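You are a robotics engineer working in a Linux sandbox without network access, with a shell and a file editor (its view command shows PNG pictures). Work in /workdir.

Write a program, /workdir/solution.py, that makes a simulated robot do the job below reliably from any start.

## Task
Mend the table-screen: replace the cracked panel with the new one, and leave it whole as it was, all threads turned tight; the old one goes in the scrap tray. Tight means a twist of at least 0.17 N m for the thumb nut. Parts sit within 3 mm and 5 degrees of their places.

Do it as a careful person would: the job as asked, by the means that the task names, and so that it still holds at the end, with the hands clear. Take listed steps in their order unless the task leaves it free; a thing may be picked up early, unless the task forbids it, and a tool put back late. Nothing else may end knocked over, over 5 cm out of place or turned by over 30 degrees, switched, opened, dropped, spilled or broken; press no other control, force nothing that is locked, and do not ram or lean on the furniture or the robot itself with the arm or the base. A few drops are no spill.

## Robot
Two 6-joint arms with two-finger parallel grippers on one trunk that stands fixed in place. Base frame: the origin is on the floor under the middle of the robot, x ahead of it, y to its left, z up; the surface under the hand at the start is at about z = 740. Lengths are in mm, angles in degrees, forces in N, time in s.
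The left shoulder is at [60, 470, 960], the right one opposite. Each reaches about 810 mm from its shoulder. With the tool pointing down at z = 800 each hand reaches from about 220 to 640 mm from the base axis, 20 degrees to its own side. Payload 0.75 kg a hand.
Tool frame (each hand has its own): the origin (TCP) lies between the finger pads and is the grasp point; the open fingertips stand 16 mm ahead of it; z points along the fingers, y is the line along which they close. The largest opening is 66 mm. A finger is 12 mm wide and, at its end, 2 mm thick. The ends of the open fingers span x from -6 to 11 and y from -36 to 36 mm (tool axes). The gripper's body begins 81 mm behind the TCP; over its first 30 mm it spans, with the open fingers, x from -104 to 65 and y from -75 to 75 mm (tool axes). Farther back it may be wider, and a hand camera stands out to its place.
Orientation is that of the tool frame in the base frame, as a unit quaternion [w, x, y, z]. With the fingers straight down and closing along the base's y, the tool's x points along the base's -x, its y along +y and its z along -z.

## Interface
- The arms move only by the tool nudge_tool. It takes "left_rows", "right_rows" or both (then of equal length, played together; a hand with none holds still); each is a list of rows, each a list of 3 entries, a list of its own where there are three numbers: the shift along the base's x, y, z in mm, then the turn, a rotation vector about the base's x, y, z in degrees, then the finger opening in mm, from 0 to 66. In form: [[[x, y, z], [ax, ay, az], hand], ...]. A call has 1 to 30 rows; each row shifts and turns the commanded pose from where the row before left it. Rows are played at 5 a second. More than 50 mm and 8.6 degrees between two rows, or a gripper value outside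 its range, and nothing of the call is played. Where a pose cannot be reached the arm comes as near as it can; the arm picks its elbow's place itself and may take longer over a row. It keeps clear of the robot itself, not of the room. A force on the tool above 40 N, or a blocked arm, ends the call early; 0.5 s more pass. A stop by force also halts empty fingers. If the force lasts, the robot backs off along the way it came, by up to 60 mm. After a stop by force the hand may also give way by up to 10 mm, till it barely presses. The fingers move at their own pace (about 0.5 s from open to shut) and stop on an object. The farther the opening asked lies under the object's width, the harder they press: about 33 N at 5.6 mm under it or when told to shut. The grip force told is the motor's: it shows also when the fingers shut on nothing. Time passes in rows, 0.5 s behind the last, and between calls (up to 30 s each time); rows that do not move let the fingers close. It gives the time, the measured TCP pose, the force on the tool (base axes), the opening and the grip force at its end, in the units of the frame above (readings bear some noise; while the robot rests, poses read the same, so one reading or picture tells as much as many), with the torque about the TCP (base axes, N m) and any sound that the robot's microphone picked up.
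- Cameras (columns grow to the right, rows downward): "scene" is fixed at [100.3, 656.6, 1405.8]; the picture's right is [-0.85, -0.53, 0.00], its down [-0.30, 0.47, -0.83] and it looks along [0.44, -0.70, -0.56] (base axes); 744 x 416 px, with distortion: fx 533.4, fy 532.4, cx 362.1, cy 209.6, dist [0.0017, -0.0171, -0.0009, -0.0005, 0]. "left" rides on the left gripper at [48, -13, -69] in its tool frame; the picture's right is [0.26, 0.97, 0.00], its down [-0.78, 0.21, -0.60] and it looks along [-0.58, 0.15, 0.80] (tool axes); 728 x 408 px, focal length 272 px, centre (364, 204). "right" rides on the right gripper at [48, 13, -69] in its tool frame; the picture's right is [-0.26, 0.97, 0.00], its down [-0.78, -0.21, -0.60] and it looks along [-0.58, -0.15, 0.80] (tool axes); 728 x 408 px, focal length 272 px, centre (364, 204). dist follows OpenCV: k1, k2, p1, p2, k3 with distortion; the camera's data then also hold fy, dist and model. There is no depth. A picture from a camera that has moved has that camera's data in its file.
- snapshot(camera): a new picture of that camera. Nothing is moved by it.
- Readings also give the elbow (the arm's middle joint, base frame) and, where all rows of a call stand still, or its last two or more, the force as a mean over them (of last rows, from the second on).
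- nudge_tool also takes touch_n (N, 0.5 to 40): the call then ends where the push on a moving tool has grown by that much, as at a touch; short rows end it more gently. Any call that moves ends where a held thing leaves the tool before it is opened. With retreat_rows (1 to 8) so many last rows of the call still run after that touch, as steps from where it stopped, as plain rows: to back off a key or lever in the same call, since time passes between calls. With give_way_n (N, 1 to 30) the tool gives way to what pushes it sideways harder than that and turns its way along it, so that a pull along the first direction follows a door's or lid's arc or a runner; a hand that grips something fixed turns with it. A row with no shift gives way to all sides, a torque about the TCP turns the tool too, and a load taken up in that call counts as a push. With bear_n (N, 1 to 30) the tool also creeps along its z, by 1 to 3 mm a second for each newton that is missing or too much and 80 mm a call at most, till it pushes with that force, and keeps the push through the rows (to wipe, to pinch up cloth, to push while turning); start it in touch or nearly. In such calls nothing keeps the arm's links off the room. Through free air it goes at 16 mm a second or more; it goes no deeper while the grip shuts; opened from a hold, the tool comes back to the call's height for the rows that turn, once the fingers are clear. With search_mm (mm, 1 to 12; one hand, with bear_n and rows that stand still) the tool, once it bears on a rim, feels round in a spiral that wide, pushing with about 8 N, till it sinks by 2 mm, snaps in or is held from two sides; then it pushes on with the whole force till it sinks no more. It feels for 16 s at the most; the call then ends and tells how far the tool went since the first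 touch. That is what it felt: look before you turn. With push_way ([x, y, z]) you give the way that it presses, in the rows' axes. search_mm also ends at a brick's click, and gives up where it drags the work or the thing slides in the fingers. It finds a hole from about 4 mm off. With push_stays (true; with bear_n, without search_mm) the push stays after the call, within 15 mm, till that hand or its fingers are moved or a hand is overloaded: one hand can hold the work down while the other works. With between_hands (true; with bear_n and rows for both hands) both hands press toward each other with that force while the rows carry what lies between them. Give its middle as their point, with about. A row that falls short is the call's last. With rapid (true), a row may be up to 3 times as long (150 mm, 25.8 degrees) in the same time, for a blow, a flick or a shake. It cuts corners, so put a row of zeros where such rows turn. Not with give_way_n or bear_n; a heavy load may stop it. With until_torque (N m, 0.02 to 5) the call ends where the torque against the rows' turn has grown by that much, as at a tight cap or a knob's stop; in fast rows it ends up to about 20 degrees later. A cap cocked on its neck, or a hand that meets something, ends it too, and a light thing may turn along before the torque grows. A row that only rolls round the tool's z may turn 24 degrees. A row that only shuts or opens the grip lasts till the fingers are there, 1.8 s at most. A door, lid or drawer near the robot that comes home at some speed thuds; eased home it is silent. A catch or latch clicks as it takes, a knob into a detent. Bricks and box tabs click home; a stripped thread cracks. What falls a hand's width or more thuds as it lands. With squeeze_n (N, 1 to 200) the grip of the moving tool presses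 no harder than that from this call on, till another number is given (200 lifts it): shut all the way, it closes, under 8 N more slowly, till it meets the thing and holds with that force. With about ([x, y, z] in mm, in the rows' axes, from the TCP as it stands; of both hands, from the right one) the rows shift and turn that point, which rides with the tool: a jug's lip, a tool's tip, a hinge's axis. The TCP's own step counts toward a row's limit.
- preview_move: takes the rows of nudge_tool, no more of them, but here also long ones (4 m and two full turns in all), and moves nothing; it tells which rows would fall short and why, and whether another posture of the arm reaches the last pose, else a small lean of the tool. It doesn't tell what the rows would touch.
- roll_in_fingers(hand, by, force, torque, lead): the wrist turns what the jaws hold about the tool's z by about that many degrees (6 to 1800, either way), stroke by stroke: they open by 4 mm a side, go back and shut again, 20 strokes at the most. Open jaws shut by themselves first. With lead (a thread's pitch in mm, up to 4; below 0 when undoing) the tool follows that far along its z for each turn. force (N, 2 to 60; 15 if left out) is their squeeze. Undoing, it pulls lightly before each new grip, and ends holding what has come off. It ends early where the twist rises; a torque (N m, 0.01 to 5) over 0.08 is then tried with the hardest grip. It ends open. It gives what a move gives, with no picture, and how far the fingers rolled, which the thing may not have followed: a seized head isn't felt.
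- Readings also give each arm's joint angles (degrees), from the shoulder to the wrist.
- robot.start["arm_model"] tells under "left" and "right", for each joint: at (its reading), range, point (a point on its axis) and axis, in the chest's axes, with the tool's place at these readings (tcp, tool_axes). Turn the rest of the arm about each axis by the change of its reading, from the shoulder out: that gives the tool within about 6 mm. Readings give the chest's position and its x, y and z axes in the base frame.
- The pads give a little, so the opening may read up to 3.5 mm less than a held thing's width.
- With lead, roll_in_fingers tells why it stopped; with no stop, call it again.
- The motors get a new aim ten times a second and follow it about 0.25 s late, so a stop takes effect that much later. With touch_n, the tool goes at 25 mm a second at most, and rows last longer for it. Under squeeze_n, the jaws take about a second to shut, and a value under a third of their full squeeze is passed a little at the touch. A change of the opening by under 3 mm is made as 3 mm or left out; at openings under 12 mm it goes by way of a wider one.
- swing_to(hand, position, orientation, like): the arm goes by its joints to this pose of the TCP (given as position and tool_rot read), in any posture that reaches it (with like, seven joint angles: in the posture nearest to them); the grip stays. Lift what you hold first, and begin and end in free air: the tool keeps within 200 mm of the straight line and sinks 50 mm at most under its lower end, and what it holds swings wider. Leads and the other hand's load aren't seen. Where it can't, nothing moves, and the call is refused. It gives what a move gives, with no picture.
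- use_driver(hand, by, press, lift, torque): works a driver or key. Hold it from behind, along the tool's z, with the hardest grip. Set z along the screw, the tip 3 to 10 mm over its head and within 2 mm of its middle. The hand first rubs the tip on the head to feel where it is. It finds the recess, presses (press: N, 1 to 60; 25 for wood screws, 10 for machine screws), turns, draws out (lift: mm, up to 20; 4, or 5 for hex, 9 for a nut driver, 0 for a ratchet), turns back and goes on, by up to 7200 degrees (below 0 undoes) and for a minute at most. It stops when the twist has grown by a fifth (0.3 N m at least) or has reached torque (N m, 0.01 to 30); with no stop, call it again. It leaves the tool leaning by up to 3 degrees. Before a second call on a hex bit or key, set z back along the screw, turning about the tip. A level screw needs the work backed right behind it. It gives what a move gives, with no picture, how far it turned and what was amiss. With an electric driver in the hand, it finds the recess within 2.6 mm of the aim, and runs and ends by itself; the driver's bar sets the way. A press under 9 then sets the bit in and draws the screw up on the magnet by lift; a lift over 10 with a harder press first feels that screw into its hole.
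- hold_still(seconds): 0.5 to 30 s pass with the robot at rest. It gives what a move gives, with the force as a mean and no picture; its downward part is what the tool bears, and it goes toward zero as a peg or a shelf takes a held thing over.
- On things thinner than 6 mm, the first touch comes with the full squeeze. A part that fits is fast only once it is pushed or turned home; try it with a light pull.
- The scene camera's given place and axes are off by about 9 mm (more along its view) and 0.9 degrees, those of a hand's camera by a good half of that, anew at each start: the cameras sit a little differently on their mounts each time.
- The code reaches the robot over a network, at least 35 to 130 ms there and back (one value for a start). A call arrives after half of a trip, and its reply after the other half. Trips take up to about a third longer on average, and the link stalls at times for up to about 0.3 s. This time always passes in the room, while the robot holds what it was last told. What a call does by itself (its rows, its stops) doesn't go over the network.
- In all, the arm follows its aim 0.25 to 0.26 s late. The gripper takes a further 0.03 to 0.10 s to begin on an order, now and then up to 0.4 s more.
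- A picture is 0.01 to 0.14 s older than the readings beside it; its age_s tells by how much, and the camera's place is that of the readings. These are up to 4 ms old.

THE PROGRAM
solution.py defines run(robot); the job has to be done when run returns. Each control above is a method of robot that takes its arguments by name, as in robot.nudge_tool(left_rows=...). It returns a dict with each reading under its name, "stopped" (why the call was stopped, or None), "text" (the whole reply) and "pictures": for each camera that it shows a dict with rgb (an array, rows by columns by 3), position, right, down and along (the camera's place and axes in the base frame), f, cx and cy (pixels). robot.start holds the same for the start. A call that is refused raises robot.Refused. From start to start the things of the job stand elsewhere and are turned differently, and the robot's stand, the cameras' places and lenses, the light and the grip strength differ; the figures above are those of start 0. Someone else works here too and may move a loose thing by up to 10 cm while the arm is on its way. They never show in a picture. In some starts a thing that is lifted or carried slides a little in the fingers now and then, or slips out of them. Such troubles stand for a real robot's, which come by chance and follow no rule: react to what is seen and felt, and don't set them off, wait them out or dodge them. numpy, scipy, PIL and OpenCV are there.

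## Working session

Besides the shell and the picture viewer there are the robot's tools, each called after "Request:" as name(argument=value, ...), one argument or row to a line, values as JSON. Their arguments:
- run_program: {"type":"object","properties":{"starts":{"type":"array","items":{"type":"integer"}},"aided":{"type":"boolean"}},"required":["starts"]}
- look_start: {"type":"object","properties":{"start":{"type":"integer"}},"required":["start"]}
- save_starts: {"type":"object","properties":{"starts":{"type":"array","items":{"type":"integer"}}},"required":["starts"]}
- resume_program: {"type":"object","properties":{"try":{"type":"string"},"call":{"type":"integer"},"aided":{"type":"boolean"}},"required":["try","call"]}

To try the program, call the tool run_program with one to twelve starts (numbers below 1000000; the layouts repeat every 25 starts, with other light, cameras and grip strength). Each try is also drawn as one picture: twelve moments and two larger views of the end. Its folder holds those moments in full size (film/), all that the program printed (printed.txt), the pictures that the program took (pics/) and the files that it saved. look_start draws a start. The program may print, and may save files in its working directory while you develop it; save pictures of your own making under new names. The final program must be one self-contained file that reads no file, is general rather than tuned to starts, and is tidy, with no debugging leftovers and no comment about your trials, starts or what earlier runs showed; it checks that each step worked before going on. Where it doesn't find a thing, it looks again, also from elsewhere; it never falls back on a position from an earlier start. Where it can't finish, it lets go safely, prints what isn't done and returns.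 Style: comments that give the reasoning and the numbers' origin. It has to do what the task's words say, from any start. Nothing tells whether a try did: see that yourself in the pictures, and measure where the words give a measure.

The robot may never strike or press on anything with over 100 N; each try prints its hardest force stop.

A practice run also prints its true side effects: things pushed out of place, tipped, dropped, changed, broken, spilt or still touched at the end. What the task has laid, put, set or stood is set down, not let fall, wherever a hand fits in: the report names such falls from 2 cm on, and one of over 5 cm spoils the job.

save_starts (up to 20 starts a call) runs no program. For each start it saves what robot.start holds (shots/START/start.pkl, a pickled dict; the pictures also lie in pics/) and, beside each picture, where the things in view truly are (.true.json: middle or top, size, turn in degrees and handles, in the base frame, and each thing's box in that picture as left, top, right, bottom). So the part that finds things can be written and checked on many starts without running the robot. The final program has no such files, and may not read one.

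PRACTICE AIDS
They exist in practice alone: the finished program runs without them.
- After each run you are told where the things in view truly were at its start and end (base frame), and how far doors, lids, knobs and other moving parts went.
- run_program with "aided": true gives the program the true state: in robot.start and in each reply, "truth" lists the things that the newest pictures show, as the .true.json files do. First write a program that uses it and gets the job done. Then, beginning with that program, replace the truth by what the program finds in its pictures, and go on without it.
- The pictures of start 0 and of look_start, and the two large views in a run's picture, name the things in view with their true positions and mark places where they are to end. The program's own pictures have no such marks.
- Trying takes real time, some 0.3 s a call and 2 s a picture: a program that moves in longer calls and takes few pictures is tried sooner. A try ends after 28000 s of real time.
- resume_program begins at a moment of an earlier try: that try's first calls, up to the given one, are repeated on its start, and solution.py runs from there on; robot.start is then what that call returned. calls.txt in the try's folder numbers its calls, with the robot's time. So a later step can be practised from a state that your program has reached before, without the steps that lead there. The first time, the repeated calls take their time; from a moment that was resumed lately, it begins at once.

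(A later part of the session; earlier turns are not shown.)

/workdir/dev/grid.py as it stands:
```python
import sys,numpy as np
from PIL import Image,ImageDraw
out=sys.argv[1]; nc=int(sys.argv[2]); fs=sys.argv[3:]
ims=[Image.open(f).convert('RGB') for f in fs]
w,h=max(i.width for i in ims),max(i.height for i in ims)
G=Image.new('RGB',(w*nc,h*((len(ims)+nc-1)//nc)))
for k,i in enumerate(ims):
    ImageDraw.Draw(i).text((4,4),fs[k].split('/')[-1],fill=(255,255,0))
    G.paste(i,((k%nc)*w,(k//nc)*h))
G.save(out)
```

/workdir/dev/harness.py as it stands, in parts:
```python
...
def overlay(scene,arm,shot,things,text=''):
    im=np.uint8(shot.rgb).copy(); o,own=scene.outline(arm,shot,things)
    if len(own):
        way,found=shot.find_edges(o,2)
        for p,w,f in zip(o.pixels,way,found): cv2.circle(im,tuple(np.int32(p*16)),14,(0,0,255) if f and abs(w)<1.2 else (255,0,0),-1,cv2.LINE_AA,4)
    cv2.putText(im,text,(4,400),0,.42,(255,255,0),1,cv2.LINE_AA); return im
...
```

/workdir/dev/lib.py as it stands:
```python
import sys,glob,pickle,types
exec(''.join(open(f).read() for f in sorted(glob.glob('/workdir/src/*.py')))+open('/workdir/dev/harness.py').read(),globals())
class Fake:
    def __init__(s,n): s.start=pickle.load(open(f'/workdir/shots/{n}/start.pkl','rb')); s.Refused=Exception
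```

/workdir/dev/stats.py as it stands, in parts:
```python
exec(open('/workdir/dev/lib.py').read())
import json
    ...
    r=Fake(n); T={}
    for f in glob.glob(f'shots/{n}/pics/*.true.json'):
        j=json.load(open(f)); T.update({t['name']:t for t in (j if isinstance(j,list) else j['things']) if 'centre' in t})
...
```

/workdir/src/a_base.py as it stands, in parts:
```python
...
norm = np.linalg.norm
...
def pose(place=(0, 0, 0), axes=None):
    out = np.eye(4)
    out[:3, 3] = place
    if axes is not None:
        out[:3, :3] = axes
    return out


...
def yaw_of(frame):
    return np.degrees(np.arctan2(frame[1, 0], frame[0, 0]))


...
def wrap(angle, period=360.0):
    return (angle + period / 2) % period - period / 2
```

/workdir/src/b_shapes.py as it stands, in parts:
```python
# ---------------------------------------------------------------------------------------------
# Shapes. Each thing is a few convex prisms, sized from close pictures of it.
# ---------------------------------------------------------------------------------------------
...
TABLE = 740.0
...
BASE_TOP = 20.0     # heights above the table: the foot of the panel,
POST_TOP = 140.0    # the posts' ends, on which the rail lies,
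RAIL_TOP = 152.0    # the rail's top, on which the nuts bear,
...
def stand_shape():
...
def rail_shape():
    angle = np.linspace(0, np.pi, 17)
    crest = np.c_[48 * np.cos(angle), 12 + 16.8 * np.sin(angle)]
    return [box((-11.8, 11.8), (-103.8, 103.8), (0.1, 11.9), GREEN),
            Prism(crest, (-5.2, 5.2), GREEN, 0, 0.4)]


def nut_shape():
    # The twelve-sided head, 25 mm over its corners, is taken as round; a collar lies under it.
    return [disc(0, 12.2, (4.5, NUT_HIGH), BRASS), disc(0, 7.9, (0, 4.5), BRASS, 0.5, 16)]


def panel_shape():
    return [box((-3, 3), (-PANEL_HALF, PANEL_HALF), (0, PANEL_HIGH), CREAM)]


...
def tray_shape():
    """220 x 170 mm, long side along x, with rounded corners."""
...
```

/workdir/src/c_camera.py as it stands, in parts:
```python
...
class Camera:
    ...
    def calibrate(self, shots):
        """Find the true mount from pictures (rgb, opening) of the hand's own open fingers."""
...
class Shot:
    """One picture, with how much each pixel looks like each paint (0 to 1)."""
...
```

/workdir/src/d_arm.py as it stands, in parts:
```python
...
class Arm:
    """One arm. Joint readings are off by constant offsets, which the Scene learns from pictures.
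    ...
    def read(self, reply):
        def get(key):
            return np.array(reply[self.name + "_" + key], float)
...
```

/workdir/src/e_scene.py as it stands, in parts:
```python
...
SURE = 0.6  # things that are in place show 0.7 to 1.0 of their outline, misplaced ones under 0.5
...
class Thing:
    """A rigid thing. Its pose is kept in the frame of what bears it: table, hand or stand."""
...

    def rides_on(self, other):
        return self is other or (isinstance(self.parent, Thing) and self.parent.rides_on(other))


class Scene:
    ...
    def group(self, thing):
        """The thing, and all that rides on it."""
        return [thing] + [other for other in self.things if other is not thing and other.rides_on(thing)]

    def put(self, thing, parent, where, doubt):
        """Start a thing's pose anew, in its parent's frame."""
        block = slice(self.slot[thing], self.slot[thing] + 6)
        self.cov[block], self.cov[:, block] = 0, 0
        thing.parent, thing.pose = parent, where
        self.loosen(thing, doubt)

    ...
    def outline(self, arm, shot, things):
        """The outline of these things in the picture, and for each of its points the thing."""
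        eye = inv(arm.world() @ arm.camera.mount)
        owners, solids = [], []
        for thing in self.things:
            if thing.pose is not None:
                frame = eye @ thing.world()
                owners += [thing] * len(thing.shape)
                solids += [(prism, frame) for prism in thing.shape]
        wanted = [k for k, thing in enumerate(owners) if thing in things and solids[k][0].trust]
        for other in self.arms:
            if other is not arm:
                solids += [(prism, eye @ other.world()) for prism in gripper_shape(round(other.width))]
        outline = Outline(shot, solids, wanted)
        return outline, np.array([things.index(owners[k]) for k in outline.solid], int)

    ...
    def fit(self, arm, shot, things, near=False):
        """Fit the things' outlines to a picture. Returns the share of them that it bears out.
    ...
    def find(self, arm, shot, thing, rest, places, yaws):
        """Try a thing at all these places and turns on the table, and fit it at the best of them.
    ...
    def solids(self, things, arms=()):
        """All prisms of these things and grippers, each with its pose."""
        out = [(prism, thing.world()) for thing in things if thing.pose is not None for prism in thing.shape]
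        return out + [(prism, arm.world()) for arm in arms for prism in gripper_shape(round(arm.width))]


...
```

Request:
run_program(
  starts=[0,1,2,3,4,6,7,8,11,14,17,21],
  aided=true,
)

```text
start 0: the program ran to its end; ended at 25 s after 20 calls; force stops 0; side effects: none; picture: runs/017_start0/film.png
truly, at the start (base frame, mm): new panel middle [382.0, 222.0, 807.0], turned -23.0 degrees; crest rail middle [440.0, 45.0, 894.0], turned -90.0 degrees; thumb nut middle [440.0, 133.0, 899.0], turned -90.0 degrees; thumb nut middle [440.0, -43.0, 899.0], turned -90.0 degrees; cracked panel middle [440.0, 45.0, 819.0], turned -90.0 degrees; scrap tray top [397.0, -201.0, 744.0], turned -91.0 degrees; scrap tray middle [397.0, -201.0, 755.0], turned -91.0 degrees; table screen stand middle [440.0, 45.0, 822.0], turned -90.0 degrees; slotted holder middle [382.0, 222.0, 755.0], turned -23.0 degrees; table screen leaflet middle [614.0, 115.0, 873.0], turned -90.0 degrees
truly, at the end (base frame, mm): new panel middle [382.0, 222.0, 807.0], turned -23.0 degrees; crest rail middle [440.0, 45.0, 894.0], turned -90.0 degrees; thumb nut middle [440.0, 133.0, 899.0], turned -90.0 degrees; cracked panel middle [440.0, 45.0, 819.0], turned -90.0 degrees; scrap tray top [397.0, -201.0, 744.0], turned -91.0 degrees; slotted holder middle [382.0, 222.0, 755.0], turned -23.0 degrees; scrap tray middle [397.0, -201.0, 755.0], turned -91.0 degrees; table screen stand middle [440.0, 45.0, 822.0], turned -90.0 degrees; red t-shirt middle [383.0, 550.0, 770.0], its own corners (two of the hem, then the upper outer ends) [[306.0, 571.0, 742.0], [372.0, 521.0, 745.0], [371.0, 464.0, 741.0], [328.0, 639.0, 741.0]], the middle of its top edge [482.0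, 525.0, 749.0], 18% lying open
[]

start 1: the program ran to its end; ended at 26 s after 20 calls; force stops 0; side effects: none; picture: runs/017_start1/film.png
truly, at the start (base frame, mm): new panel middle [454.0, 308.0, 807.0], turned 10.0 degrees; crest rail middle [490.0, 95.0, 894.0], turned -90.0 degrees; thumb nut middle [490.0, 183.0, 899.0], turned -90.0 degrees; thumb nut middle [490.0, 7.0, 899.0], turned -90.0 degrees; cracked panel middle [490.0, 95.0, 819.0], turned -90.0 degrees; scrap tray top [421.0, -149.0, 744.0], turned -90.0 degrees; table screen stand middle [490.0, 95.0, 822.0], turned -90.0 degrees; slotted holder middle [454.0, 308.0, 755.0], turned 10.0 degrees; scrap tray middle [421.0, -149.0, 755.0], turned -90.0 degrees; table screen leaflet middle [693.0, 169.0, 873.0], turned -98.0 degrees
truly, at the end (base frame, mm): new panel middle [454.0, 308.0, 807.0], turned 10.0 degrees; crest rail middle [490.0, 95.0, 894.0], turned -90.0 degrees; thumb nut middle [490.0, 183.0, 899.0], turned -90.0 degrees; thumb nut middle [490.0, 7.0, 899.0], turned -90.0 degrees; cracked panel middle [490.0, 95.0, 819.0], turned -90.0 degrees; scrap tray top [421.0, -149.0, 744.0], turned -90.0 degrees; slotted holder middle [454.0, 308.0, 755.0], turned 10.0 degrees; scrap tray middle [421.0, -149.0, 755.0], turned -90.0 degrees; table screen stand middle [490.0, 95.0, 822.0], turned -90.0 degrees
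[]

start 2: the program ran to its end; ended at 26 s after 20 calls; force stops 0; side effects: none; picture: runs/017_start2/film.png
truly, at the start (base frame, mm): new panel middle [340.0, 305.0, 807.0], turned 34.0 degrees; crest rail middle [440.0, 95.0, 894.0], turned -90.0 degrees; thumb nut middle [440.0, 183.0, 899.0], turned -90.0 degrees; thumb nut middle [440.0, 7.0, 899.0], turned -90.0 degrees; cracked panel middle [440.0, 95.0, 819.0], turned -90.0 degrees; scrap tray top [432.0, -148.0, 744.0], turned -89.0 degrees; table screen stand middle [440.0, 95.0, 822.0], turned -90.0 degrees; slotted holder middle [340.0, 305.0, 755.0], turned 34.0 degrees; scrap tray middle [432.0, -148.0, 755.0], turned -89.0 degrees; table screen leaflet middle [637.0, 219.0, 873.0], turned -84.0 degrees
truly, at the end (base frame, mm): new panel middle [340.0, 305.0, 807.0], turned 34.0 degrees; crest rail middle [440.0, 95.0, 894.0], turned -90.0 degrees; thumb nut middle [440.0, 183.0, 899.0], turned -90.0 degrees; thumb nut middle [440.0, 7.0, 899.0], turned -90.0 degrees; cracked panel middle [440.0, 95.0, 819.0], turned -90.0 degrees; scrap tray top [432.0, -148.0, 744.0], turned -89.0 degrees; slotted holder middle [340.0, 305.0, 755.0], turned 34.0 degrees; scrap tray middle [432.0, -148.0, 755.0], turned -89.0 degrees; table screen stand middle [440.0, 95.0, 822.0], turned -90.0 degrees
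[]

start 3: the program ran to its end; ended at 24 s after 20 calls; force stops 0; side effects: none; picture: runs/017_start3/film.png
truly, at the start (base frame, mm): new panel middle [341.0, 151.0, 807.0], turned 12.0 degrees; crest rail middle [440.0, -55.0, 894.0], turned -90.0 degrees; thumb nut middle [440.0, 33.0, 899.0], turned -90.0 degrees; thumb nut middle [440.0, -143.0, 899.0], turned -90.0 degrees; cracked panel middle [440.0, -55.0, 819.0], turned -90.0 degrees; scrap tray top [369.0, -302.0, 744.0], turned -91.0 degrees; slotted holder middle [341.0, 151.0, 755.0], turned 12.0 degrees; table screen stand middle [440.0, -55.0, 822.0], turned -90.0 degrees; scrap tray middle [369.0, -302.0, 755.0], turned -91.0 degrees; table screen leaflet middle [614.0, 15.0, 873.0], turned -90.0 degrees
truly, at the end (base frame, mm): new panel middle [341.0, 151.0, 807.0], turned 12.0 degrees; crest rail middle [440.0, -55.0, 894.0], turned -90.0 degrees; thumb nut middle [440.0, 33.0, 899.0], turned -90.0 degrees; thumb nut middle [440.0, -143.0, 899.0], turned -90.0 degrees; cracked panel middle [440.0, -55.0, 819.0], turned -90.0 degrees; scrap tray top [369.0, -302.0, 744.0], turned -91.0 degrees; scrap tray middle [369.0, -302.0, 755.0], turned -91.0 degrees; slotted holder middle [341.0, 151.0, 755.0], turned 12.0 degrees; red t-shirt middle [383.0, 450.0, 770.0], its own corners (two of the hem, then the upper outer ends) [[306.0, 471.0, 742.0], [372.0, 421.0, 745.0], [371.0, 364.0, 741.0], [328.0, 539.0, 741.0]], the middle of its top edge [482.0, 425.0, 749.0], 18% lying open; table screen stand middle [440.0, -55.0, 822.0], turned -90.0 degrees
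[]

start 4: the program ran to its end; ended at 24 s after 20 calls; force stops 0; side effects: none; picture: runs/017_start4/film.png
truly, at the start (base frame, mm): new panel middle [405.0, 278.0, 807.0], turned -1.0 degrees; crest rail middle [490.0, 95.0, 894.0], turned -90.0 degrees; thumb nut middle [490.0, 183.0, 899.0], turned -90.0 degrees; thumb nut middle [490.0, 7.0, 899.0], turned -90.0 degrees; cracked panel middle [490.0, 95.0, 819.0], turned -90.0 degrees; scrap tray top [421.0, -129.0, 744.0], turned -89.0 degrees; scrap tray middle [421.0, -129.0, 755.0], turned -89.0 degrees; slotted holder middle [405.0, 278.0, 755.0], turned -1.0 degrees; table screen stand middle [490.0, 95.0, 822.0], turned -90.0 degrees
truly, at the end (base frame, mm): new panel middle [405.0, 278.0, 807.0], turned -1.0 degrees; crest rail middle [490.0, 95.0, 894.0], turned -90.0 degrees; thumb nut middle [490.0, 183.0, 899.0], turned -90.0 degrees; thumb nut middle [490.0, 7.0, 899.0], turned -90.0 degrees; cracked panel middle [490.0, 95.0, 819.0], turned -90.0 degrees; scrap tray top [421.0, -129.0, 744.0], turned -89.0 degrees; slotted holder middle [405.0, 278.0, 755.0], turned -1.0 degrees; scrap tray middle [421.0, -129.0, 755.0], turned -89.0 degrees; table screen stand middle [490.0, 95.0, 822.0], turned -90.0 degrees
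[]

start 6: the program ran to its end; ended at 25 s after 20 calls; force stops 0; side effects: none; picture: runs/017_start6/film.png
truly, at the start (base frame, mm): new panel middle [429.0, 141.0, 807.0], turned -9.0 degrees; crest rail middle [440.0, -55.0, 894.0], turned -90.0 degrees; thumb nut middle [440.0, 33.0, 899.0], turned -90.0 degrees; thumb nut middle [440.0, -143.0, 899.0], turned -90.0 degrees; cracked panel middle [440.0, -55.0, 819.0], turned -90.0 degrees; scrap tray top [366.0, -268.0, 744.0], turned -91.0 degrees; scrap tray middle [366.0, -268.0, 755.0], turned -91.0 degrees; slotted holder middle [429.0, 141.0, 755.0], turned -9.0 degrees; table screen stand middle [440.0, -55.0, 822.0], turned -90.0 degrees; table screen leaflet middle [637.0, 34.0, 873.0], turned -94.0 degrees; red t-shirt middle [383.0, 450.0, 770.0], its own corners (two of the hem, then the upper outer ends) [[306.0, 471.0, 742.0], [372.0, 421.0, 745.0], [371.0, 364.0, 741.0], [328.0, 539.0, 741.0]], the middle of its top edge [482.0, 425.0, 749.0], 18% lying open
truly, at the end (base frame, mm): new panel middle [429.0, 141.0, 807.0], turned -9.0 degrees; crest rail middle [440.0, -55.0, 894.0], turned -90.0 degrees; thumb nut middle [440.0, 33.0, 899.0], turned -90.0 degrees; thumb nut middle [440.0, -143.0, 899.0], turned -90.0 degrees; cracked panel middle [440.0, -55.0, 819.0], turned -90.0 degrees; scrap tray top [366.0, -268.0, 744.0], turned -91.0 degrees; scrap tray middle [366.0, -268.0, 755.0], turned -91.0 degrees; red t-shirt middle [383.0, 450.0, 770.0], its own corners (two of the hem, then the upper outer ends) [[306.0, 471.0, 742.0], [372.0, 421.0, 745.0], [371.0, 364.0, 741.0], [328.0, 539.0, 741.0]], the middle of its top edge [482.0, 425.0, 749.0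], 18% lying open; slotted holder middle [429.0, 141.0, 755.0], turned -9.0 degrees; table screen stand middle [440.0, -55.0, 822.0], turned -90.0 degrees
[]

start 7: the program ran to its end; ended at 26 s after 20 calls; force stops 0; side effects: none; picture: runs/017_start7/film.png
truly, at the start (base frame, mm): new panel middle [376.0, 268.0, 807.0], turned -4.0 degrees; crest rail middle [440.0, 95.0, 894.0], turned -90.0 degrees; thumb nut middle [440.0, 183.0, 899.0], turned -90.0 degrees; thumb nut middle [440.0, 7.0, 899.0], turned -90.0 degrees; cracked panel middle [440.0, 95.0, 819.0], turned -90.0 degrees; scrap tray top [375.0, -139.0, 744.0], turned -86.0 degrees; scrap tray middle [375.0, -139.0, 755.0], turned -86.0 degrees; table screen stand middle [440.0, 95.0, 822.0], turned -90.0 degrees; slotted holder middle [376.0, 268.0, 755.0], turned -4.0 degrees
truly, at the end (base frame, mm): new panel middle [376.0, 268.0, 807.0], turned -4.0 degrees; crest rail middle [440.0, 95.0, 894.0], turned -90.0 degrees; thumb nut middle [440.0, 183.0, 899.0], turned -90.0 degrees; thumb nut middle [440.0, 7.0, 899.0], turned -90.0 degrees; cracked panel middle [440.0, 95.0, 819.0], turned -90.0 degrees; scrap tray top [375.0, -139.0, 744.0], turned -86.0 degrees; slotted holder middle [376.0, 268.0, 755.0], turned -4.0 degrees; scrap tray middle [375.0, -139.0, 755.0], turned -86.0 degrees; table screen stand middle [440.0, 95.0, 822.0], turned -90.0 degrees
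[]

start 8: the program ran to its end; ended at 25 s after 20 calls; force stops 0; side effects: none; picture: runs/017_start8/film.png
truly, at the start (base frame, mm): new panel middle [377.0, 275.0, 807.0], turned 4.0 degrees; crest rail middle [440.0, 95.0, 894.0], turned -90.0 degrees; thumb nut middle [440.0, 183.0, 899.0], turned -90.0 degrees; thumb nut middle [440.0, 7.0, 899.0], turned -90.0 degrees; cracked panel middle [440.0, 95.0, 819.0], turned -90.0 degrees; scrap tray top [425.0, -142.0, 744.0], turned -93.0 degrees; scrap tray middle [425.0, -142.0, 755.0], turned -93.0 degrees; slotted holder middle [377.0, 275.0, 755.0], turned 4.0 degrees; table screen stand middle [440.0, 95.0, 822.0], turned -90.0 degrees; table screen leaflet middle [614.0, 193.0, 873.0], turned -93.0 degrees; red t-shirt middle [383.0, 600.0, 770.0], its own corners (two of the hem, then the upper outer ends) [[306.0, 621.0, 742.0], [372.0, 571.0, 745.0], [371.0, 514.0, 741.0], [328.0, 689.0, 741.0]], the middle of its top edge [482.0, 575.0, 749.0], 18% lying open
truly, at the end (base frame, mm): new panel middle [377.0, 275.0, 807.0], turned 4.0 degrees; crest rail middle [440.0, 95.0, 894.0], turned -90.0 degrees; thumb nut middle [440.0, 183.0, 899.0], turned -90.0 degrees; thumb nut middle [440.0, 7.0, 899.0], turned -90.0 degrees; cracked panel middle [440.0, 95.0, 819.0], turned -90.0 degrees; scrap tray top [425.0, -142.0, 744.0], turned -93.0 degrees; slotted holder middle [377.0, 275.0, 755.0], turned 4.0 degrees; table screen stand middle [440.0, 95.0, 822.0], turned -90.0 degrees; scrap tray middle [425.0, -142.0, 755.0], turned -93.0 degrees; table screen leaflet middle [614.0, 193.0, 873.0], turned -93.0 degrees
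[]

start 11: the program ran to its end; ended at 26 s after 20 calls; force stops 0; side effects: none; picture: runs/017_start11/film.png
truly, at the start (base frame, mm): new panel middle [393.0, 316.0, 807.0], turned 5.0 degrees; crest rail middle [440.0, 145.0, 894.0], turned -90.0 degrees; thumb nut middle [440.0, 233.0, 899.0], turned -90.0 degrees; thumb nut middle [440.0, 57.0, 899.0], turned -90.0 degrees; cracked panel middle [440.0, 145.0, 819.0], turned -90.0 degrees; scrap tray top [391.0, -90.0, 744.0], turned -96.0 degrees; scrap tray middle [391.0, -90.0, 755.0], turned -96.0 degrees; table screen stand middle [440.0, 145.0, 822.0], turned -90.0 degrees; slotted holder middle [393.0, 316.0, 755.0], turned 5.0 degrees; table screen leaflet middle [612.0, 237.0, 873.0], turned -87.0 degrees
truly, at the end (base frame, mm): new panel middle [393.0, 316.0, 807.0], turned 5.0 degrees; crest rail middle [440.0, 145.0, 894.0], turned -90.0 degrees; thumb nut middle [440.0, 233.0, 899.0], turned -90.0 degrees; thumb nut middle [440.0, 57.0, 899.0], turned -90.0 degrees; cracked panel middle [440.0, 145.0, 819.0], turned -90.0 degrees; scrap tray top [391.0, -90.0, 744.0], turned -96.0 degrees; slotted holder middle [393.0, 316.0, 755.0], turned 5.0 degrees; table screen stand middle [440.0, 145.0, 822.0], turned -90.0 degrees; scrap tray middle [391.0, -90.0, 755.0], turned -96.0 degrees; table screen leaflet middle [612.0, 237.0, 873.0], turned -87.0 degrees
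[]

start 14: the program ran to its end; ended at 25 s after 20 calls; force stops 0; side effects: none; picture: runs/017_start14/film.png
truly, at the start (base frame, mm): new panel middle [378.0, 265.0, 807.0], turned -12.0 degrees; crest rail middle [440.0, 95.0, 894.0], turned -90.0 degrees; thumb nut middle [440.0, 183.0, 899.0], turned -90.0 degrees; thumb nut middle [440.0, 7.0, 899.0], turned -90.0 degrees; cracked panel middle [440.0, 95.0, 819.0], turned -90.0 degrees; scrap tray top [404.0, -144.0, 744.0], turned -88.0 degrees; slotted holder middle [378.0, 265.0, 755.0], turned -12.0 degrees; scrap tray middle [404.0, -144.0, 755.0], turned -88.0 degrees; table screen stand middle [440.0, 95.0, 822.0], turned -90.0 degrees; table screen leaflet middle [621.0, 192.0, 873.0], turned -84.0 degrees; red t-shirt middle [383.0, 600.0, 770.0], its own corners (two of the hem, then the upper outer ends) [[306.0, 621.0, 742.0], [372.0, 571.0, 745.0], [371.0, 514.0, 741.0], [328.0, 689.0, 741.0]], the middle of its top edge [482.0, 575.0, 749.0], 18% lying open
truly, at the end (base frame, mm): new panel middle [378.0, 265.0, 807.0], turned -12.0 degrees; crest rail middle [440.0, 95.0, 894.0], turned -90.0 degrees; thumb nut middle [440.0, 183.0, 899.0], turned -90.0 degrees; thumb nut middle [440.0, 7.0, 899.0], turned -90.0 degrees; cracked panel middle [440.0, 95.0, 819.0], turned -90.0 degrees; scrap tray top [404.0, -144.0, 744.0], turned -88.0 degrees; slotted holder middle [378.0, 265.0, 755.0], turned -12.0 degrees; scrap tray middle [404.0, -144.0, 755.0], turned -88.0 degrees; table screen stand middle [440.0, 95.0, 822.0], turned -90.0 degrees; table screen leaflet middle [621.0, 192.0, 873.0], turned -84.0 degrees
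[]

start 17: the program ran to its end; ended at 25 s after 20 calls; force stops 0; side effects: none; picture: runs/017_start17/film.png
truly, at the start (base frame, mm): new panel middle [414.0, 284.0, 807.0], turned 26.0 degrees; crest rail middle [490.0, 95.0, 894.0], turned -90.0 degrees; thumb nut middle [490.0, 183.0, 899.0], turned -90.0 degrees; thumb nut middle [490.0, 7.0, 899.0], turned -90.0 degrees; cracked panel middle [490.0, 95.0, 819.0], turned -90.0 degrees; scrap tray top [452.0, -145.0, 744.0], turned -92.0 degrees; scrap tray middle [452.0, -145.0, 755.0], turned -92.0 degrees; slotted holder middle [414.0, 284.0, 755.0], turned 26.0 degrees; table screen stand middle [490.0, 95.0, 822.0], turned -90.0 degrees; table screen leaflet middle [680.0, 224.0, 873.0], turned -85.0 degrees
truly, at the end (base frame, mm): new panel middle [414.0, 284.0, 807.0], turned 26.0 degrees; crest rail middle [490.0, 95.0, 894.0], turned -90.0 degrees; thumb nut middle [490.0, 183.0, 899.0], turned -90.0 degrees; thumb nut middle [490.0, 7.0, 899.0], turned -90.0 degrees; cracked panel middle [490.0, 95.0, 819.0], turned -90.0 degrees; scrap tray top [452.0, -145.0, 744.0], turned -92.0 degrees; slotted holder middle [414.0, 284.0, 755.0], turned 26.0 degrees; scrap tray middle [452.0, -145.0, 755.0], turned -92.0 degrees; table screen stand middle [490.0, 95.0, 822.0], turned -90.0 degrees
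[]

start 21: the program ran to its end; ended at 25 s after 20 calls; force stops 0; side effects: none; picture: runs/017_start21/film.png
truly, at the start (base frame, mm): new panel middle [448.0, 322.0, 807.0], turned -33.0 degrees; crest rail middle [490.0, 95.0, 894.0], turned -90.0 degrees; thumb nut middle [490.0, 183.0, 899.0], turned -90.0 degrees; thumb nut middle [490.0, 7.0, 899.0], turned -90.0 degrees; cracked panel middle [490.0, 95.0, 819.0], turned -90.0 degrees; scrap tray top [492.0, -119.0, 744.0], turned -91.0 degrees; table screen stand middle [490.0, 95.0, 822.0], turned -90.0 degrees; slotted holder middle [448.0, 322.0, 755.0], turned -33.0 degrees; scrap tray middle [492.0, -119.0, 755.0], turned -91.0 degrees
truly, at the end (base frame, mm): new panel middle [448.0, 322.0, 807.0], turned -33.0 degrees; crest rail middle [490.0, 95.0, 894.0], turned -90.0 degrees; thumb nut middle [490.0, 183.0, 899.0], turned -90.0 degrees; thumb nut middle [490.0, 7.0, 899.0], turned -90.0 degrees; cracked panel middle [490.0, 95.0, 819.0], turned -90.0 degrees; scrap tray top [492.0, -119.0, 744.0], turned -91.0 degrees; slotted holder middle [448.0, 322.0, 755.0], turned -33.0 degrees; table screen stand middle [490.0, 95.0, 822.0], turned -90.0 degrees; scrap tray middle [492.0, -119.0, 755.0], turned -91.0 degrees
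[]
```

```bash
cd /workdir; cat > dev/findtest.py <<'E'
exec(open('/workdir/dev/lib.py').read())
import json
Scene.fit=_fit
def grid(x,y,s): return np.array([(a,b,TABLE) for a in np.arange(*x,s) for b in np.arange(*y,s)])
for n in [int(a) for a in sys.argv[1:]] or [0,1,2,3,4,6,7,8,11,14,17,21]:
    r=Fake(n); T={}; r.start,views=pickle.load(open(f'runs/017_start{n}/views.pkl','rb'))
    views=[(a,q,w,cv2.imdecode(p,1)) for a,q,w,p,t in views]
    for f in glob.glob(f'shots/{n}/pics/*.true.json'):
        j=json.load(open(f)); T.update({t['name']:t for t in (j if isinstance(j,list) else j['things']) if 'centre' in t})
    arms={h:Arm(r,h) for h in('left','right')}
    stand,rail,nl,nr,old,new,tray=th=Thing('stand',stand_shape()),Thing('rail',rail_shape()),Thing('nutL',nut_shape()),Thing('nutR',nut_shape()),Thing('old',panel_shape()),Thing('new',panel_shape()),Thing('tray',tray_shape())
    sc=Scene(r,list(arms.values()),list(th))
    sc.put(rail,stand,pose((0,0,POST_TOP)),[.1]*6); sc.put(old,stand,pose((0,0,BASE_TOP)),[.1]*6)
    sc.put(nl,stand,pose((0,88,RAIL_TOP)),[.1]*6); sc.put(nr,stand,pose((0,-88,RAIL_TOP)),[.1]*6)
    def err(t,name,per=180): return '(%.0f %.0f %.0f)'%(*(t.pose[:2,3]-T[name]['centre'][:2]),wrap(yaw_of(t.pose)-T[name]['yaw']-90*(t is not tray)-0,per))
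    cal=[A.camera.calibrate([(r.start['pictures'][h]['rgb'],A.width)]+[(p,w) for a,q,w,p in views[:4] if a==h]) for h,A in arms.items()]
    for h,A in arms.items(): A.q=[q for a,q,w,p in views if a==h][0]
    print(n,np.round(cal,2)); t0=time.time()
    for k in (0,2,4,5,6,7):
        a,q,w,p=views[k]; A=arms[a]; A.travel+=norm(q-A.q); A.q=q; s=Shot(A.camera,p,w); out=[]
        for t,name,args in((stand,'table screen stand',(np.eye(4),grid((280,640),(-300,330),15),np.arange(-45,46,9))),(new,'new panel',(pose((0,0,8)),grid((220,560),(-400,600),10),np.arange(0,180,7.5))),(tray,'scrap tray',(np.eye(4),grid((220,560),(-500,500),15),np.arange(0,180,10)))):
            sc.shares={}; sc.seen={}
            if t.pose is None: ok=sc.find(A,s,t,*args); tag='F'
            else: ok=sc.fit(A,s,sc.group(t))>SURE; tag=' '
            out+=['%5s%s %-14s %.2f/%3.0f'%(t.name,tag,ok and err(t,name,90),sc.shares.get(t,-1),sc.seen.get(t,0))]
        print('  ',k,a[0],*out)
        cv2.imwrite(f'/tmp/f{n}_{k}.png',overlay(sc,A,s,[t for t in th if t.pose is not None and (t.parent is None or t.parent.pose is not None)])[...,::-1])
        A.q=[q for a2,q,w,p in views if a2==a][0] if k==5 else A.q
    print('%.1fs'%(time.time()-t0))
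E
export OMP_NUM_THREADS=1; python3 dev/findtest.py 0 1 2 3 4 6 > /tmp/a.txt 2>&1 & python3 dev/findtest.py 7 8 11 14 17 21 > /tmp/b.txt 2>&1; wait; cat /tmp/a.txt /tmp/b.txt
```

```text
0 [0.91 0.75]
Traceback (most recent call last):
  File "/workdir/dev/findtest.py", line 23, in <module>
    if t.pose is None: ok=sc.find(A,s,t,*args); tag='F'
                          ~~~~~~~^^^^^^^^^^^^^
  File "<string>", line 945, in find
  File "<string>", line 914, in covered
  File "<string>", line 969, in solids
  File "<string>", line 725, in world
ValueError: matmul: Input operand 0 does not have enough dimensions (has 0, gufunc core with signature (n?,k),(k,m?)->(n?,m?) requires 1)
7 [0.95 0.83]
   0 l standF (5 7 -2)       0.85/ 32   newF False          0.23/ 54  trayF (-5 -1 -3)     0.94/ 14
   2 r stand  (10 12 -0)     0.94/ 17   newF False          0.03/ 32  tray  (13 3 -0)      0.74/ 27
   4 l stand  (13 10 1)      0.94/ 32   newF (5 4 0)        0.62/ 61  tray  (15 2 0)       0.70/ 13
   5 l stand  (12 11 1)      0.97/ 49   new  (7 4 1)        0.69/ 83  tray  False          0.54/ 18
   6 r stand  (9 5 -0)       0.94/ 42   new  False          0.07/ 15  tray  (3 -3 -1)      0.95/ 23
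   7 r stand  (7 3 0)        0.97/ 43   new  (2 -2 1)       0.70/ 56  tray  (7 -2 -1)      0.83/ 28
25.6s
8 [0.95 0.81]
Traceback (most recent call last):
  File "/workdir/dev/findtest.py", line 23, in <module>
    if t.pose is None: ok=sc.find(A,s,t,*args); tag='F'
                          ~~~~~~~^^^^^^^^^^^^^
  File "<string>", line 945, in find
  File "<string>", line 914, in covered
  File "<string>", line 969, in solids
  File "<string>", line 725, in world
ValueError: matmul: Input operand 0 does not have enough dimensions (has 0, gufunc core with signature (n?,k),(k,m?)->(n?,m?) requires 1)
```

```bash
cd /workdir; python3 - <<'E'
p='src/e_scene.py'; s=open(p).read()
s=s.replace('''    def rides_on(self''','''    def placed(self):
        return self.pose is not None and (not isinstance(self.parent, Thing) or self.parent.placed())

    def rides_on(self''')
s=s.replace("            if thing.pose is not None:\n                frame","            if thing.placed():\n                frame").replace("for thing in things if thing.pose is not None for prism","for thing in things if thing.placed() for prism")
open(p,'w').write(s)
E
export OMP_NUM_THREADS=1; python3 dev/findtest.py 0 1 2 3 4 6 > /tmp/a.txt 2>&1 & python3 dev/findtest.py 7 8 11 14 17 21 > /tmp/b.txt 2>&1; wait; cat /tmp/a.txt /tmp/b.txt; python3 dev/grid.py dev/g.png 2 /tmp/f0_{0,2,4,5,6,7}.png
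```

```text
0 [0.91 0.75]
   0 l standF False          0.09/  6   newF (-1 7 2)       0.90/ 61  trayF False          0.28/  9
   2 r standF (29 -6 -5)     0.96/ 26   new  False          0.00/  8  trayF (5 -9 -5)      0.80/ 25
   4 l stand  (5 9 -1)       0.99/ 33   new  (-0 5 0)       0.72/ 64  tray  (2 -2 0)       0.66/  8
   5 l stand  (2 6 0)        0.86/ 46   new  (1 6 1)        0.67/ 83  tray  False          0.42/ 19
   6 r stand  (-2 -0 -0)     0.98/ 35   new  (-1 1 -0)      0.65/ 36  tray  (-5 -3 -0)     0.96/ 25
   7 r stand  (-2 -2 -0)     0.95/ 46   new  False          0.59/ 72  tray  False          0.55/ 34
23.6s
1 [0.96 0.86]
   0 l standF (5 8 1)        0.78/ 20   newF False          0.54/ 27  trayF False          0.43/  9
   2 r stand  (2 3 0)        0.91/ 13   newF False          -1.00/  0  trayF (17 1 1)       0.84/ 23
   4 l stand  (6 10 2)       0.99/ 34   newF (-0 9 2)       0.73/ 55  tray  False          0.57/ 18
   5 l stand  (6 11 1)       0.99/ 42   new  (2 10 2)       0.66/ 36  tray  (14 5 1)       0.81/ 20
   6 r stand  (2 4 1)        0.97/ 39   new  (-1 3 1)       0.98/ 31  tray  (9 -0 1)       0.87/ 29
   7 r stand  (2 3 1)        0.96/ 36   new  False          0.44/ 75  tray  (9 -0 1)       0.81/ 29
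27.2s
2 [0.94 0.92]
   0 l standF False          0.05/  6   newF False          0.38/ 65  trayF (-29 -49 6)    0.70/ 10
   2 r standF (-24 4 3)      1.00/ 17   newF False          -1.00/  0  tray  False          0.36/ 26
   4 l stand  (-2 4 0)       0.96/ 31   newF (-7 -6 -0)     0.62/ 50  tray  False          0.20/ 12
   5 l stand  (-2 5 0)       0.99/ 45   new  False          0.46/ 72  tray  False          0.33/ 21
   6 r stand  (-6 1 -0)      0.98/ 45   new  False          0.00/  0  tray  False          0.39/ 31
   7 r stand  (-6 0 0)       0.98/ 52   new  False          0.00/  2  tray  False          0.39/ 29
29.0s
3 [0.96 0.86]
   0 l standF False          0.04/  7   newF False          0.44/ 43  trayF False          -1.00/  0
   2 r standF (17 -11 -2)    1.00/ 31   newF False          0.59/ 26  trayF (9 -11 -1)     0.83/ 31
   4 l stand  (3 7 2)        0.96/ 43   newF (-5 5 2)       1.00/ 35  tray  False          0.00/  1
   5 l stand  (4 8 1)        0.92/ 52   new  (-1 7 1)       0.74/ 56  tray  False          0.58/ 13
   6 r stand  (2 4 1)        0.98/ 31   new  (-3 5 1)       0.81/ 26  tray  (4 0 1)        0.68/ 26
   7 r stand  (-0 2 1)       0.96/ 47   new  (-4 2 1)       0.75/ 46  tray  False          0.55/ 34
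29.3s
4 [0.94 0.86]
   0 l standF False          0.49/ 20   newF (24 -5 -3)     0.65/ 54  trayF (9 -17 -4)     0.90/ 18
   2 r standF (-4 13 6)      0.34/  4   new  False          0.00/  0  tray  (23 -9 -0)     0.85/ 24
   4 l stand  (11 -4 0)      0.98/ 17   new  False          0.49/ 68  tray  (26 -8 1)      0.85/ 17
   5 l stand  (17 3 2)       1.00/ 44   new  False          0.49/ 43  tray  (27 -3 1)      0.93/ 14
   6 r stand  (6 -10 0)      0.98/ 46   new  (4 -7 -1)      0.88/ 19  tray  (11 -11 -0)    0.97/ 30
   7 r stand  (6 -6 1)       0.98/ 46   new  (3 -6 -1)      0.75/ 59  tray  (7 -10 -0)     0.77/ 30
20.8s
6 [0.95 0.89]
   0 l standF (-15 -19 -4)   0.97/ 15   newF False          0.16/ 74  trayF False          -1.00/  0
   2 r stand  (2 -5 -1)      0.96/ 12   newF (-59 6 3)      0.62/ 21  trayF (-3 -7 -2)     0.89/ 31
   4 l stand  (-1 2 -0)      0.63/ 24   new  (-6 -1 0)      0.96/ 67  tray  False          0.00/  0
   5 l stand  (-4 -4 -1)     0.89/ 52   new  (-3 -2 -0)     0.65/ 66  tray  (-10 -6 -2)    0.76/ 11
   6 r stand  (-1 -2 -0)     0.99/ 27   new  False          0.56/ 40  tray  (-6 -5 -1)     0.81/ 24
   7 r stand  (-3 -3 -1)     0.87/ 42   new  (-2 -0 -0)     0.71/ 48  tray  False          0.51/ 29
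23.7s
7 [0.95 0.83]
   0 l standF (5 7 -2)       0.85/ 32   newF False          0.23/ 54  trayF (-5 -1 -3)     0.94/ 14
   2 r stand  (10 12 -0)     0.94/ 17   newF False          0.03/ 32  tray  (13 3 -0)      0.74/ 27
   4 l stand  (13 10 1)      0.94/ 32   newF (5 4 0)        0.62/ 61  tray  (15 2 0)       0.70/ 13
   5 l stand  (12 11 1)      0.97/ 49   new  (7 4 1)        0.69/ 83  tray  False          0.54/ 18
   6 r stand  (9 5 -0)       0.94/ 42   new  False          0.07/ 15  tray  (3 -3 -1)      0.95/ 23
   7 r stand  (7 3 0)        0.97/ 43   new  (2 -2 1)       0.70/ 56  tray  (7 -2 -1)      0.83/ 28
27.3s
8 [0.95 0.81]
   0 l standF False          0.14/  2   newF (-31 -34 6)    0.74/ 63  trayF False          0.34/ 11
   2 r standF (9 -5 -3)      0.96/ 18   new  False          0.00/  0  trayF (-2 -9 -4)     0.78/ 22
   4 l stand  (5 -11 -2)     0.30/ 32   new  (-12 -25 0)    0.79/ 59  tray  False          0.33/ 19
   5 l stand  (-6 -13 -0)    0.73/ 46   new  False          0.58/ 82  tray  (-4 -13 -2)    0.87/ 20
   6 r stand  (1 -5 0)       1.00/ 36   new  (-2 -8 -0)     0.87/ 21  tray  (0 -10 -1)     0.98/ 33
   7 r stand  (1 -6 -0)      0.97/ 46   new  (-2 -7 -0)     0.66/ 65  tray  (1 -8 -1)      0.81/ 27
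20.5s
11 [0.92 0.86]
   0 l standF (12 20 6)      1.00/ 18   newF (-3 12 6)      0.65/ 59  trayF False          0.44/ 16
   2 r stand  (4 3 2)        0.97/  7   new  False          0.00/  0  trayF (1 -1 -0)      0.84/ 24
   4 l stand  (-0 -1 0)      0.99/ 29   new  (-1 -0 1)      0.75/ 83  tray  (2 1 -0)       0.71/ 18
   5 l stand  (1 1 0)        0.99/ 44   new  False          0.44/ 72  tray  (3 1 -0)       0.99/ 20
   6 r stand  (2 1 0)        0.98/ 47   new  (0 1 1)        0.81/ 10  tray  (2 -0 -0)      0.97/ 25
   7 r stand  (2 2 0)        0.90/ 45   new  False          0.41/ 59  tray  (3 -0 -0)      0.82/ 30
19.7s
14 [0.92 0.79]
   0 l standF (41 51 11)     0.87/ 19   newF (7 34 12)      0.82/ 61  trayF (50 14 13)     0.84/  8
   2 r stand  (7 -2 -0)      1.00/ 15   new  False          0.00/  0  tray  (1 -11 -2)     0.75/ 25
   4 l stand  (-4 -8 -1)     1.00/ 31   new  (-2 4 -1)      0.70/ 63  tray  False          0.23/ 17
   5 l stand  (-4 -0 -1)     0.93/ 47   new  (0 3 -1)       0.69/ 85  tray  False          0.13/ 17
   6 r stand  (-3 0 -1)      1.00/ 44   new  (1 4 -0)       0.87/  7  tray  (-1 -0 -0)     0.74/ 25
   7 r stand  (-2 -0 -0)     0.97/ 52   new  False          0.40/ 60  tray  (2 -2 -0)      0.64/ 32
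17.6s
17 [0.94 0.81]
   0 l standF (23 26 6)      0.74/ 20   newF (-2 18 5)      0.81/ 55  trayF False          0.38/ 13
   2 r stand  False          0.00/  0   new  False          0.00/  0  trayF (34 1 -1)      0.86/ 20
   4 l stand  (6 8 2)        0.98/ 33   new  (3 13 2)       0.74/ 67  tray  (22 17 3)      0.66/ 22
   5 l stand  (12 17 2)      0.99/ 45   new  (5 14 2)       0.66/ 57  tray  False          0.51/ 23
   6 r stand  (9 11 2)       0.86/ 38   new  False          0.16/ 16  tray  (13 2 1)       0.71/ 32
   7 r stand  (6 3 2)        0.99/ 31   new  (0 2 1)        0.71/ 61  tray  (13 -0 1)      0.82/ 26
18.5s
21 [0.92 0.89]
   0 l standF (15 17 5)      0.64/ 12   newF (4 13 3)       0.81/ 57  trayF (3 -32 -0)     0.61/  9
   2 r stand  (17 3 2)       0.75/  5   new  False          0.00/  0  tray  False          0.31/ 21
   4 l stand  (-2 4 -1)      0.99/ 34   new  (-10 2 -1)     0.70/ 71  tray  False          0.31/ 17
   5 l stand  (-10 4 -0)     0.94/ 36   new  (-13 3 -0)     0.90/ 55  tray  False          0.24/ 27
   6 r stand  (-11 2 -0)     0.99/ 45   new  (-15 -3 -1)    0.63/ 32  tray  False          0.36/ 31
   7 r stand  (-13 -1 -0)    1.00/ 46   new  False          0.45/ 64  tray  False          0.17/ 25
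17.1s
```

View /workdir/dev/g.png

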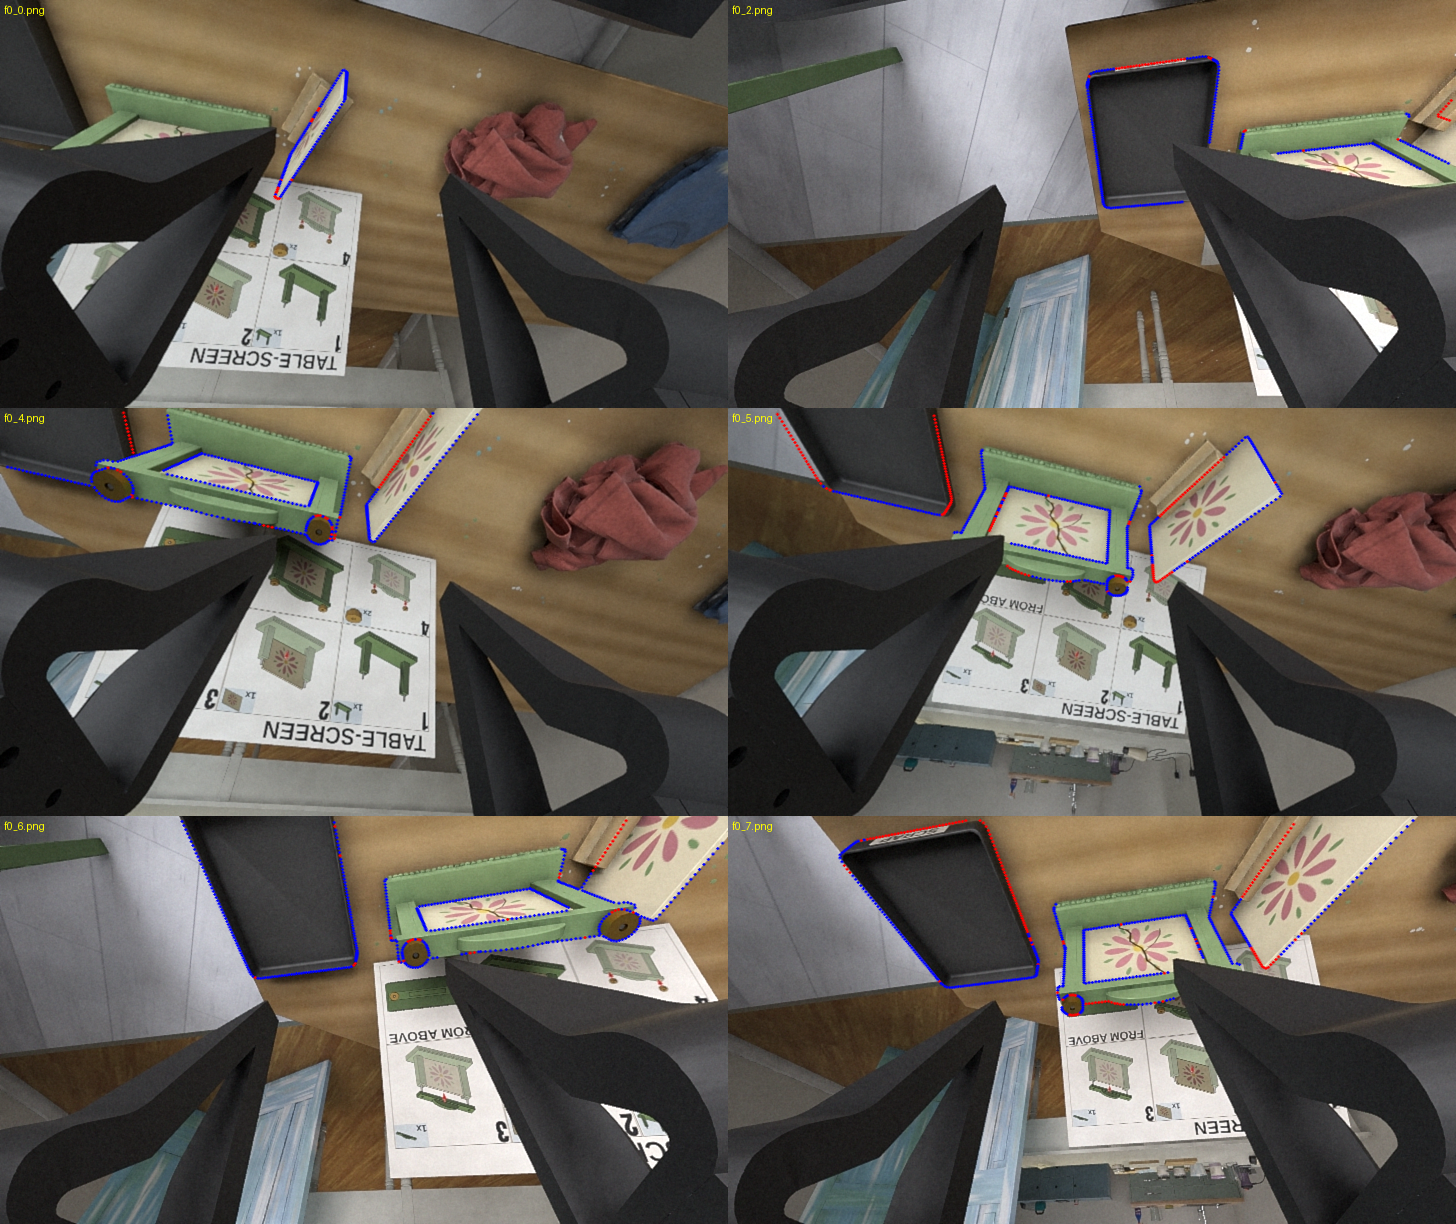

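```bash
cd /workdir; python3 - <<'E'
import pickle,cv2,numpy as np
def v(n,k): 
    s,views=pickle.load(open(f'runs/017_start{n}/views.pkl','rb')); return cv2.imdecode(views[k][3],1)[...,::-1]
def crop(n,k,x,y,w=240,h=200,z=3): 
    im=v(n,k)[y:y+h,x:x+w]; im=np.uint8(255*(im/255.)**.7); return cv2.resize(im,None,fx=z,fy=z,interpolation=cv2.INTER_CUBIC)
cv2.imwrite('dev/g.png',np.r_[np.concatenate([crop(0,7,100,0),crop(0,5,380,10)],1),np.concatenate([crop(11,5,30,0),crop(4,0,220,20)],1)])
E
```

```text
(no output)
```

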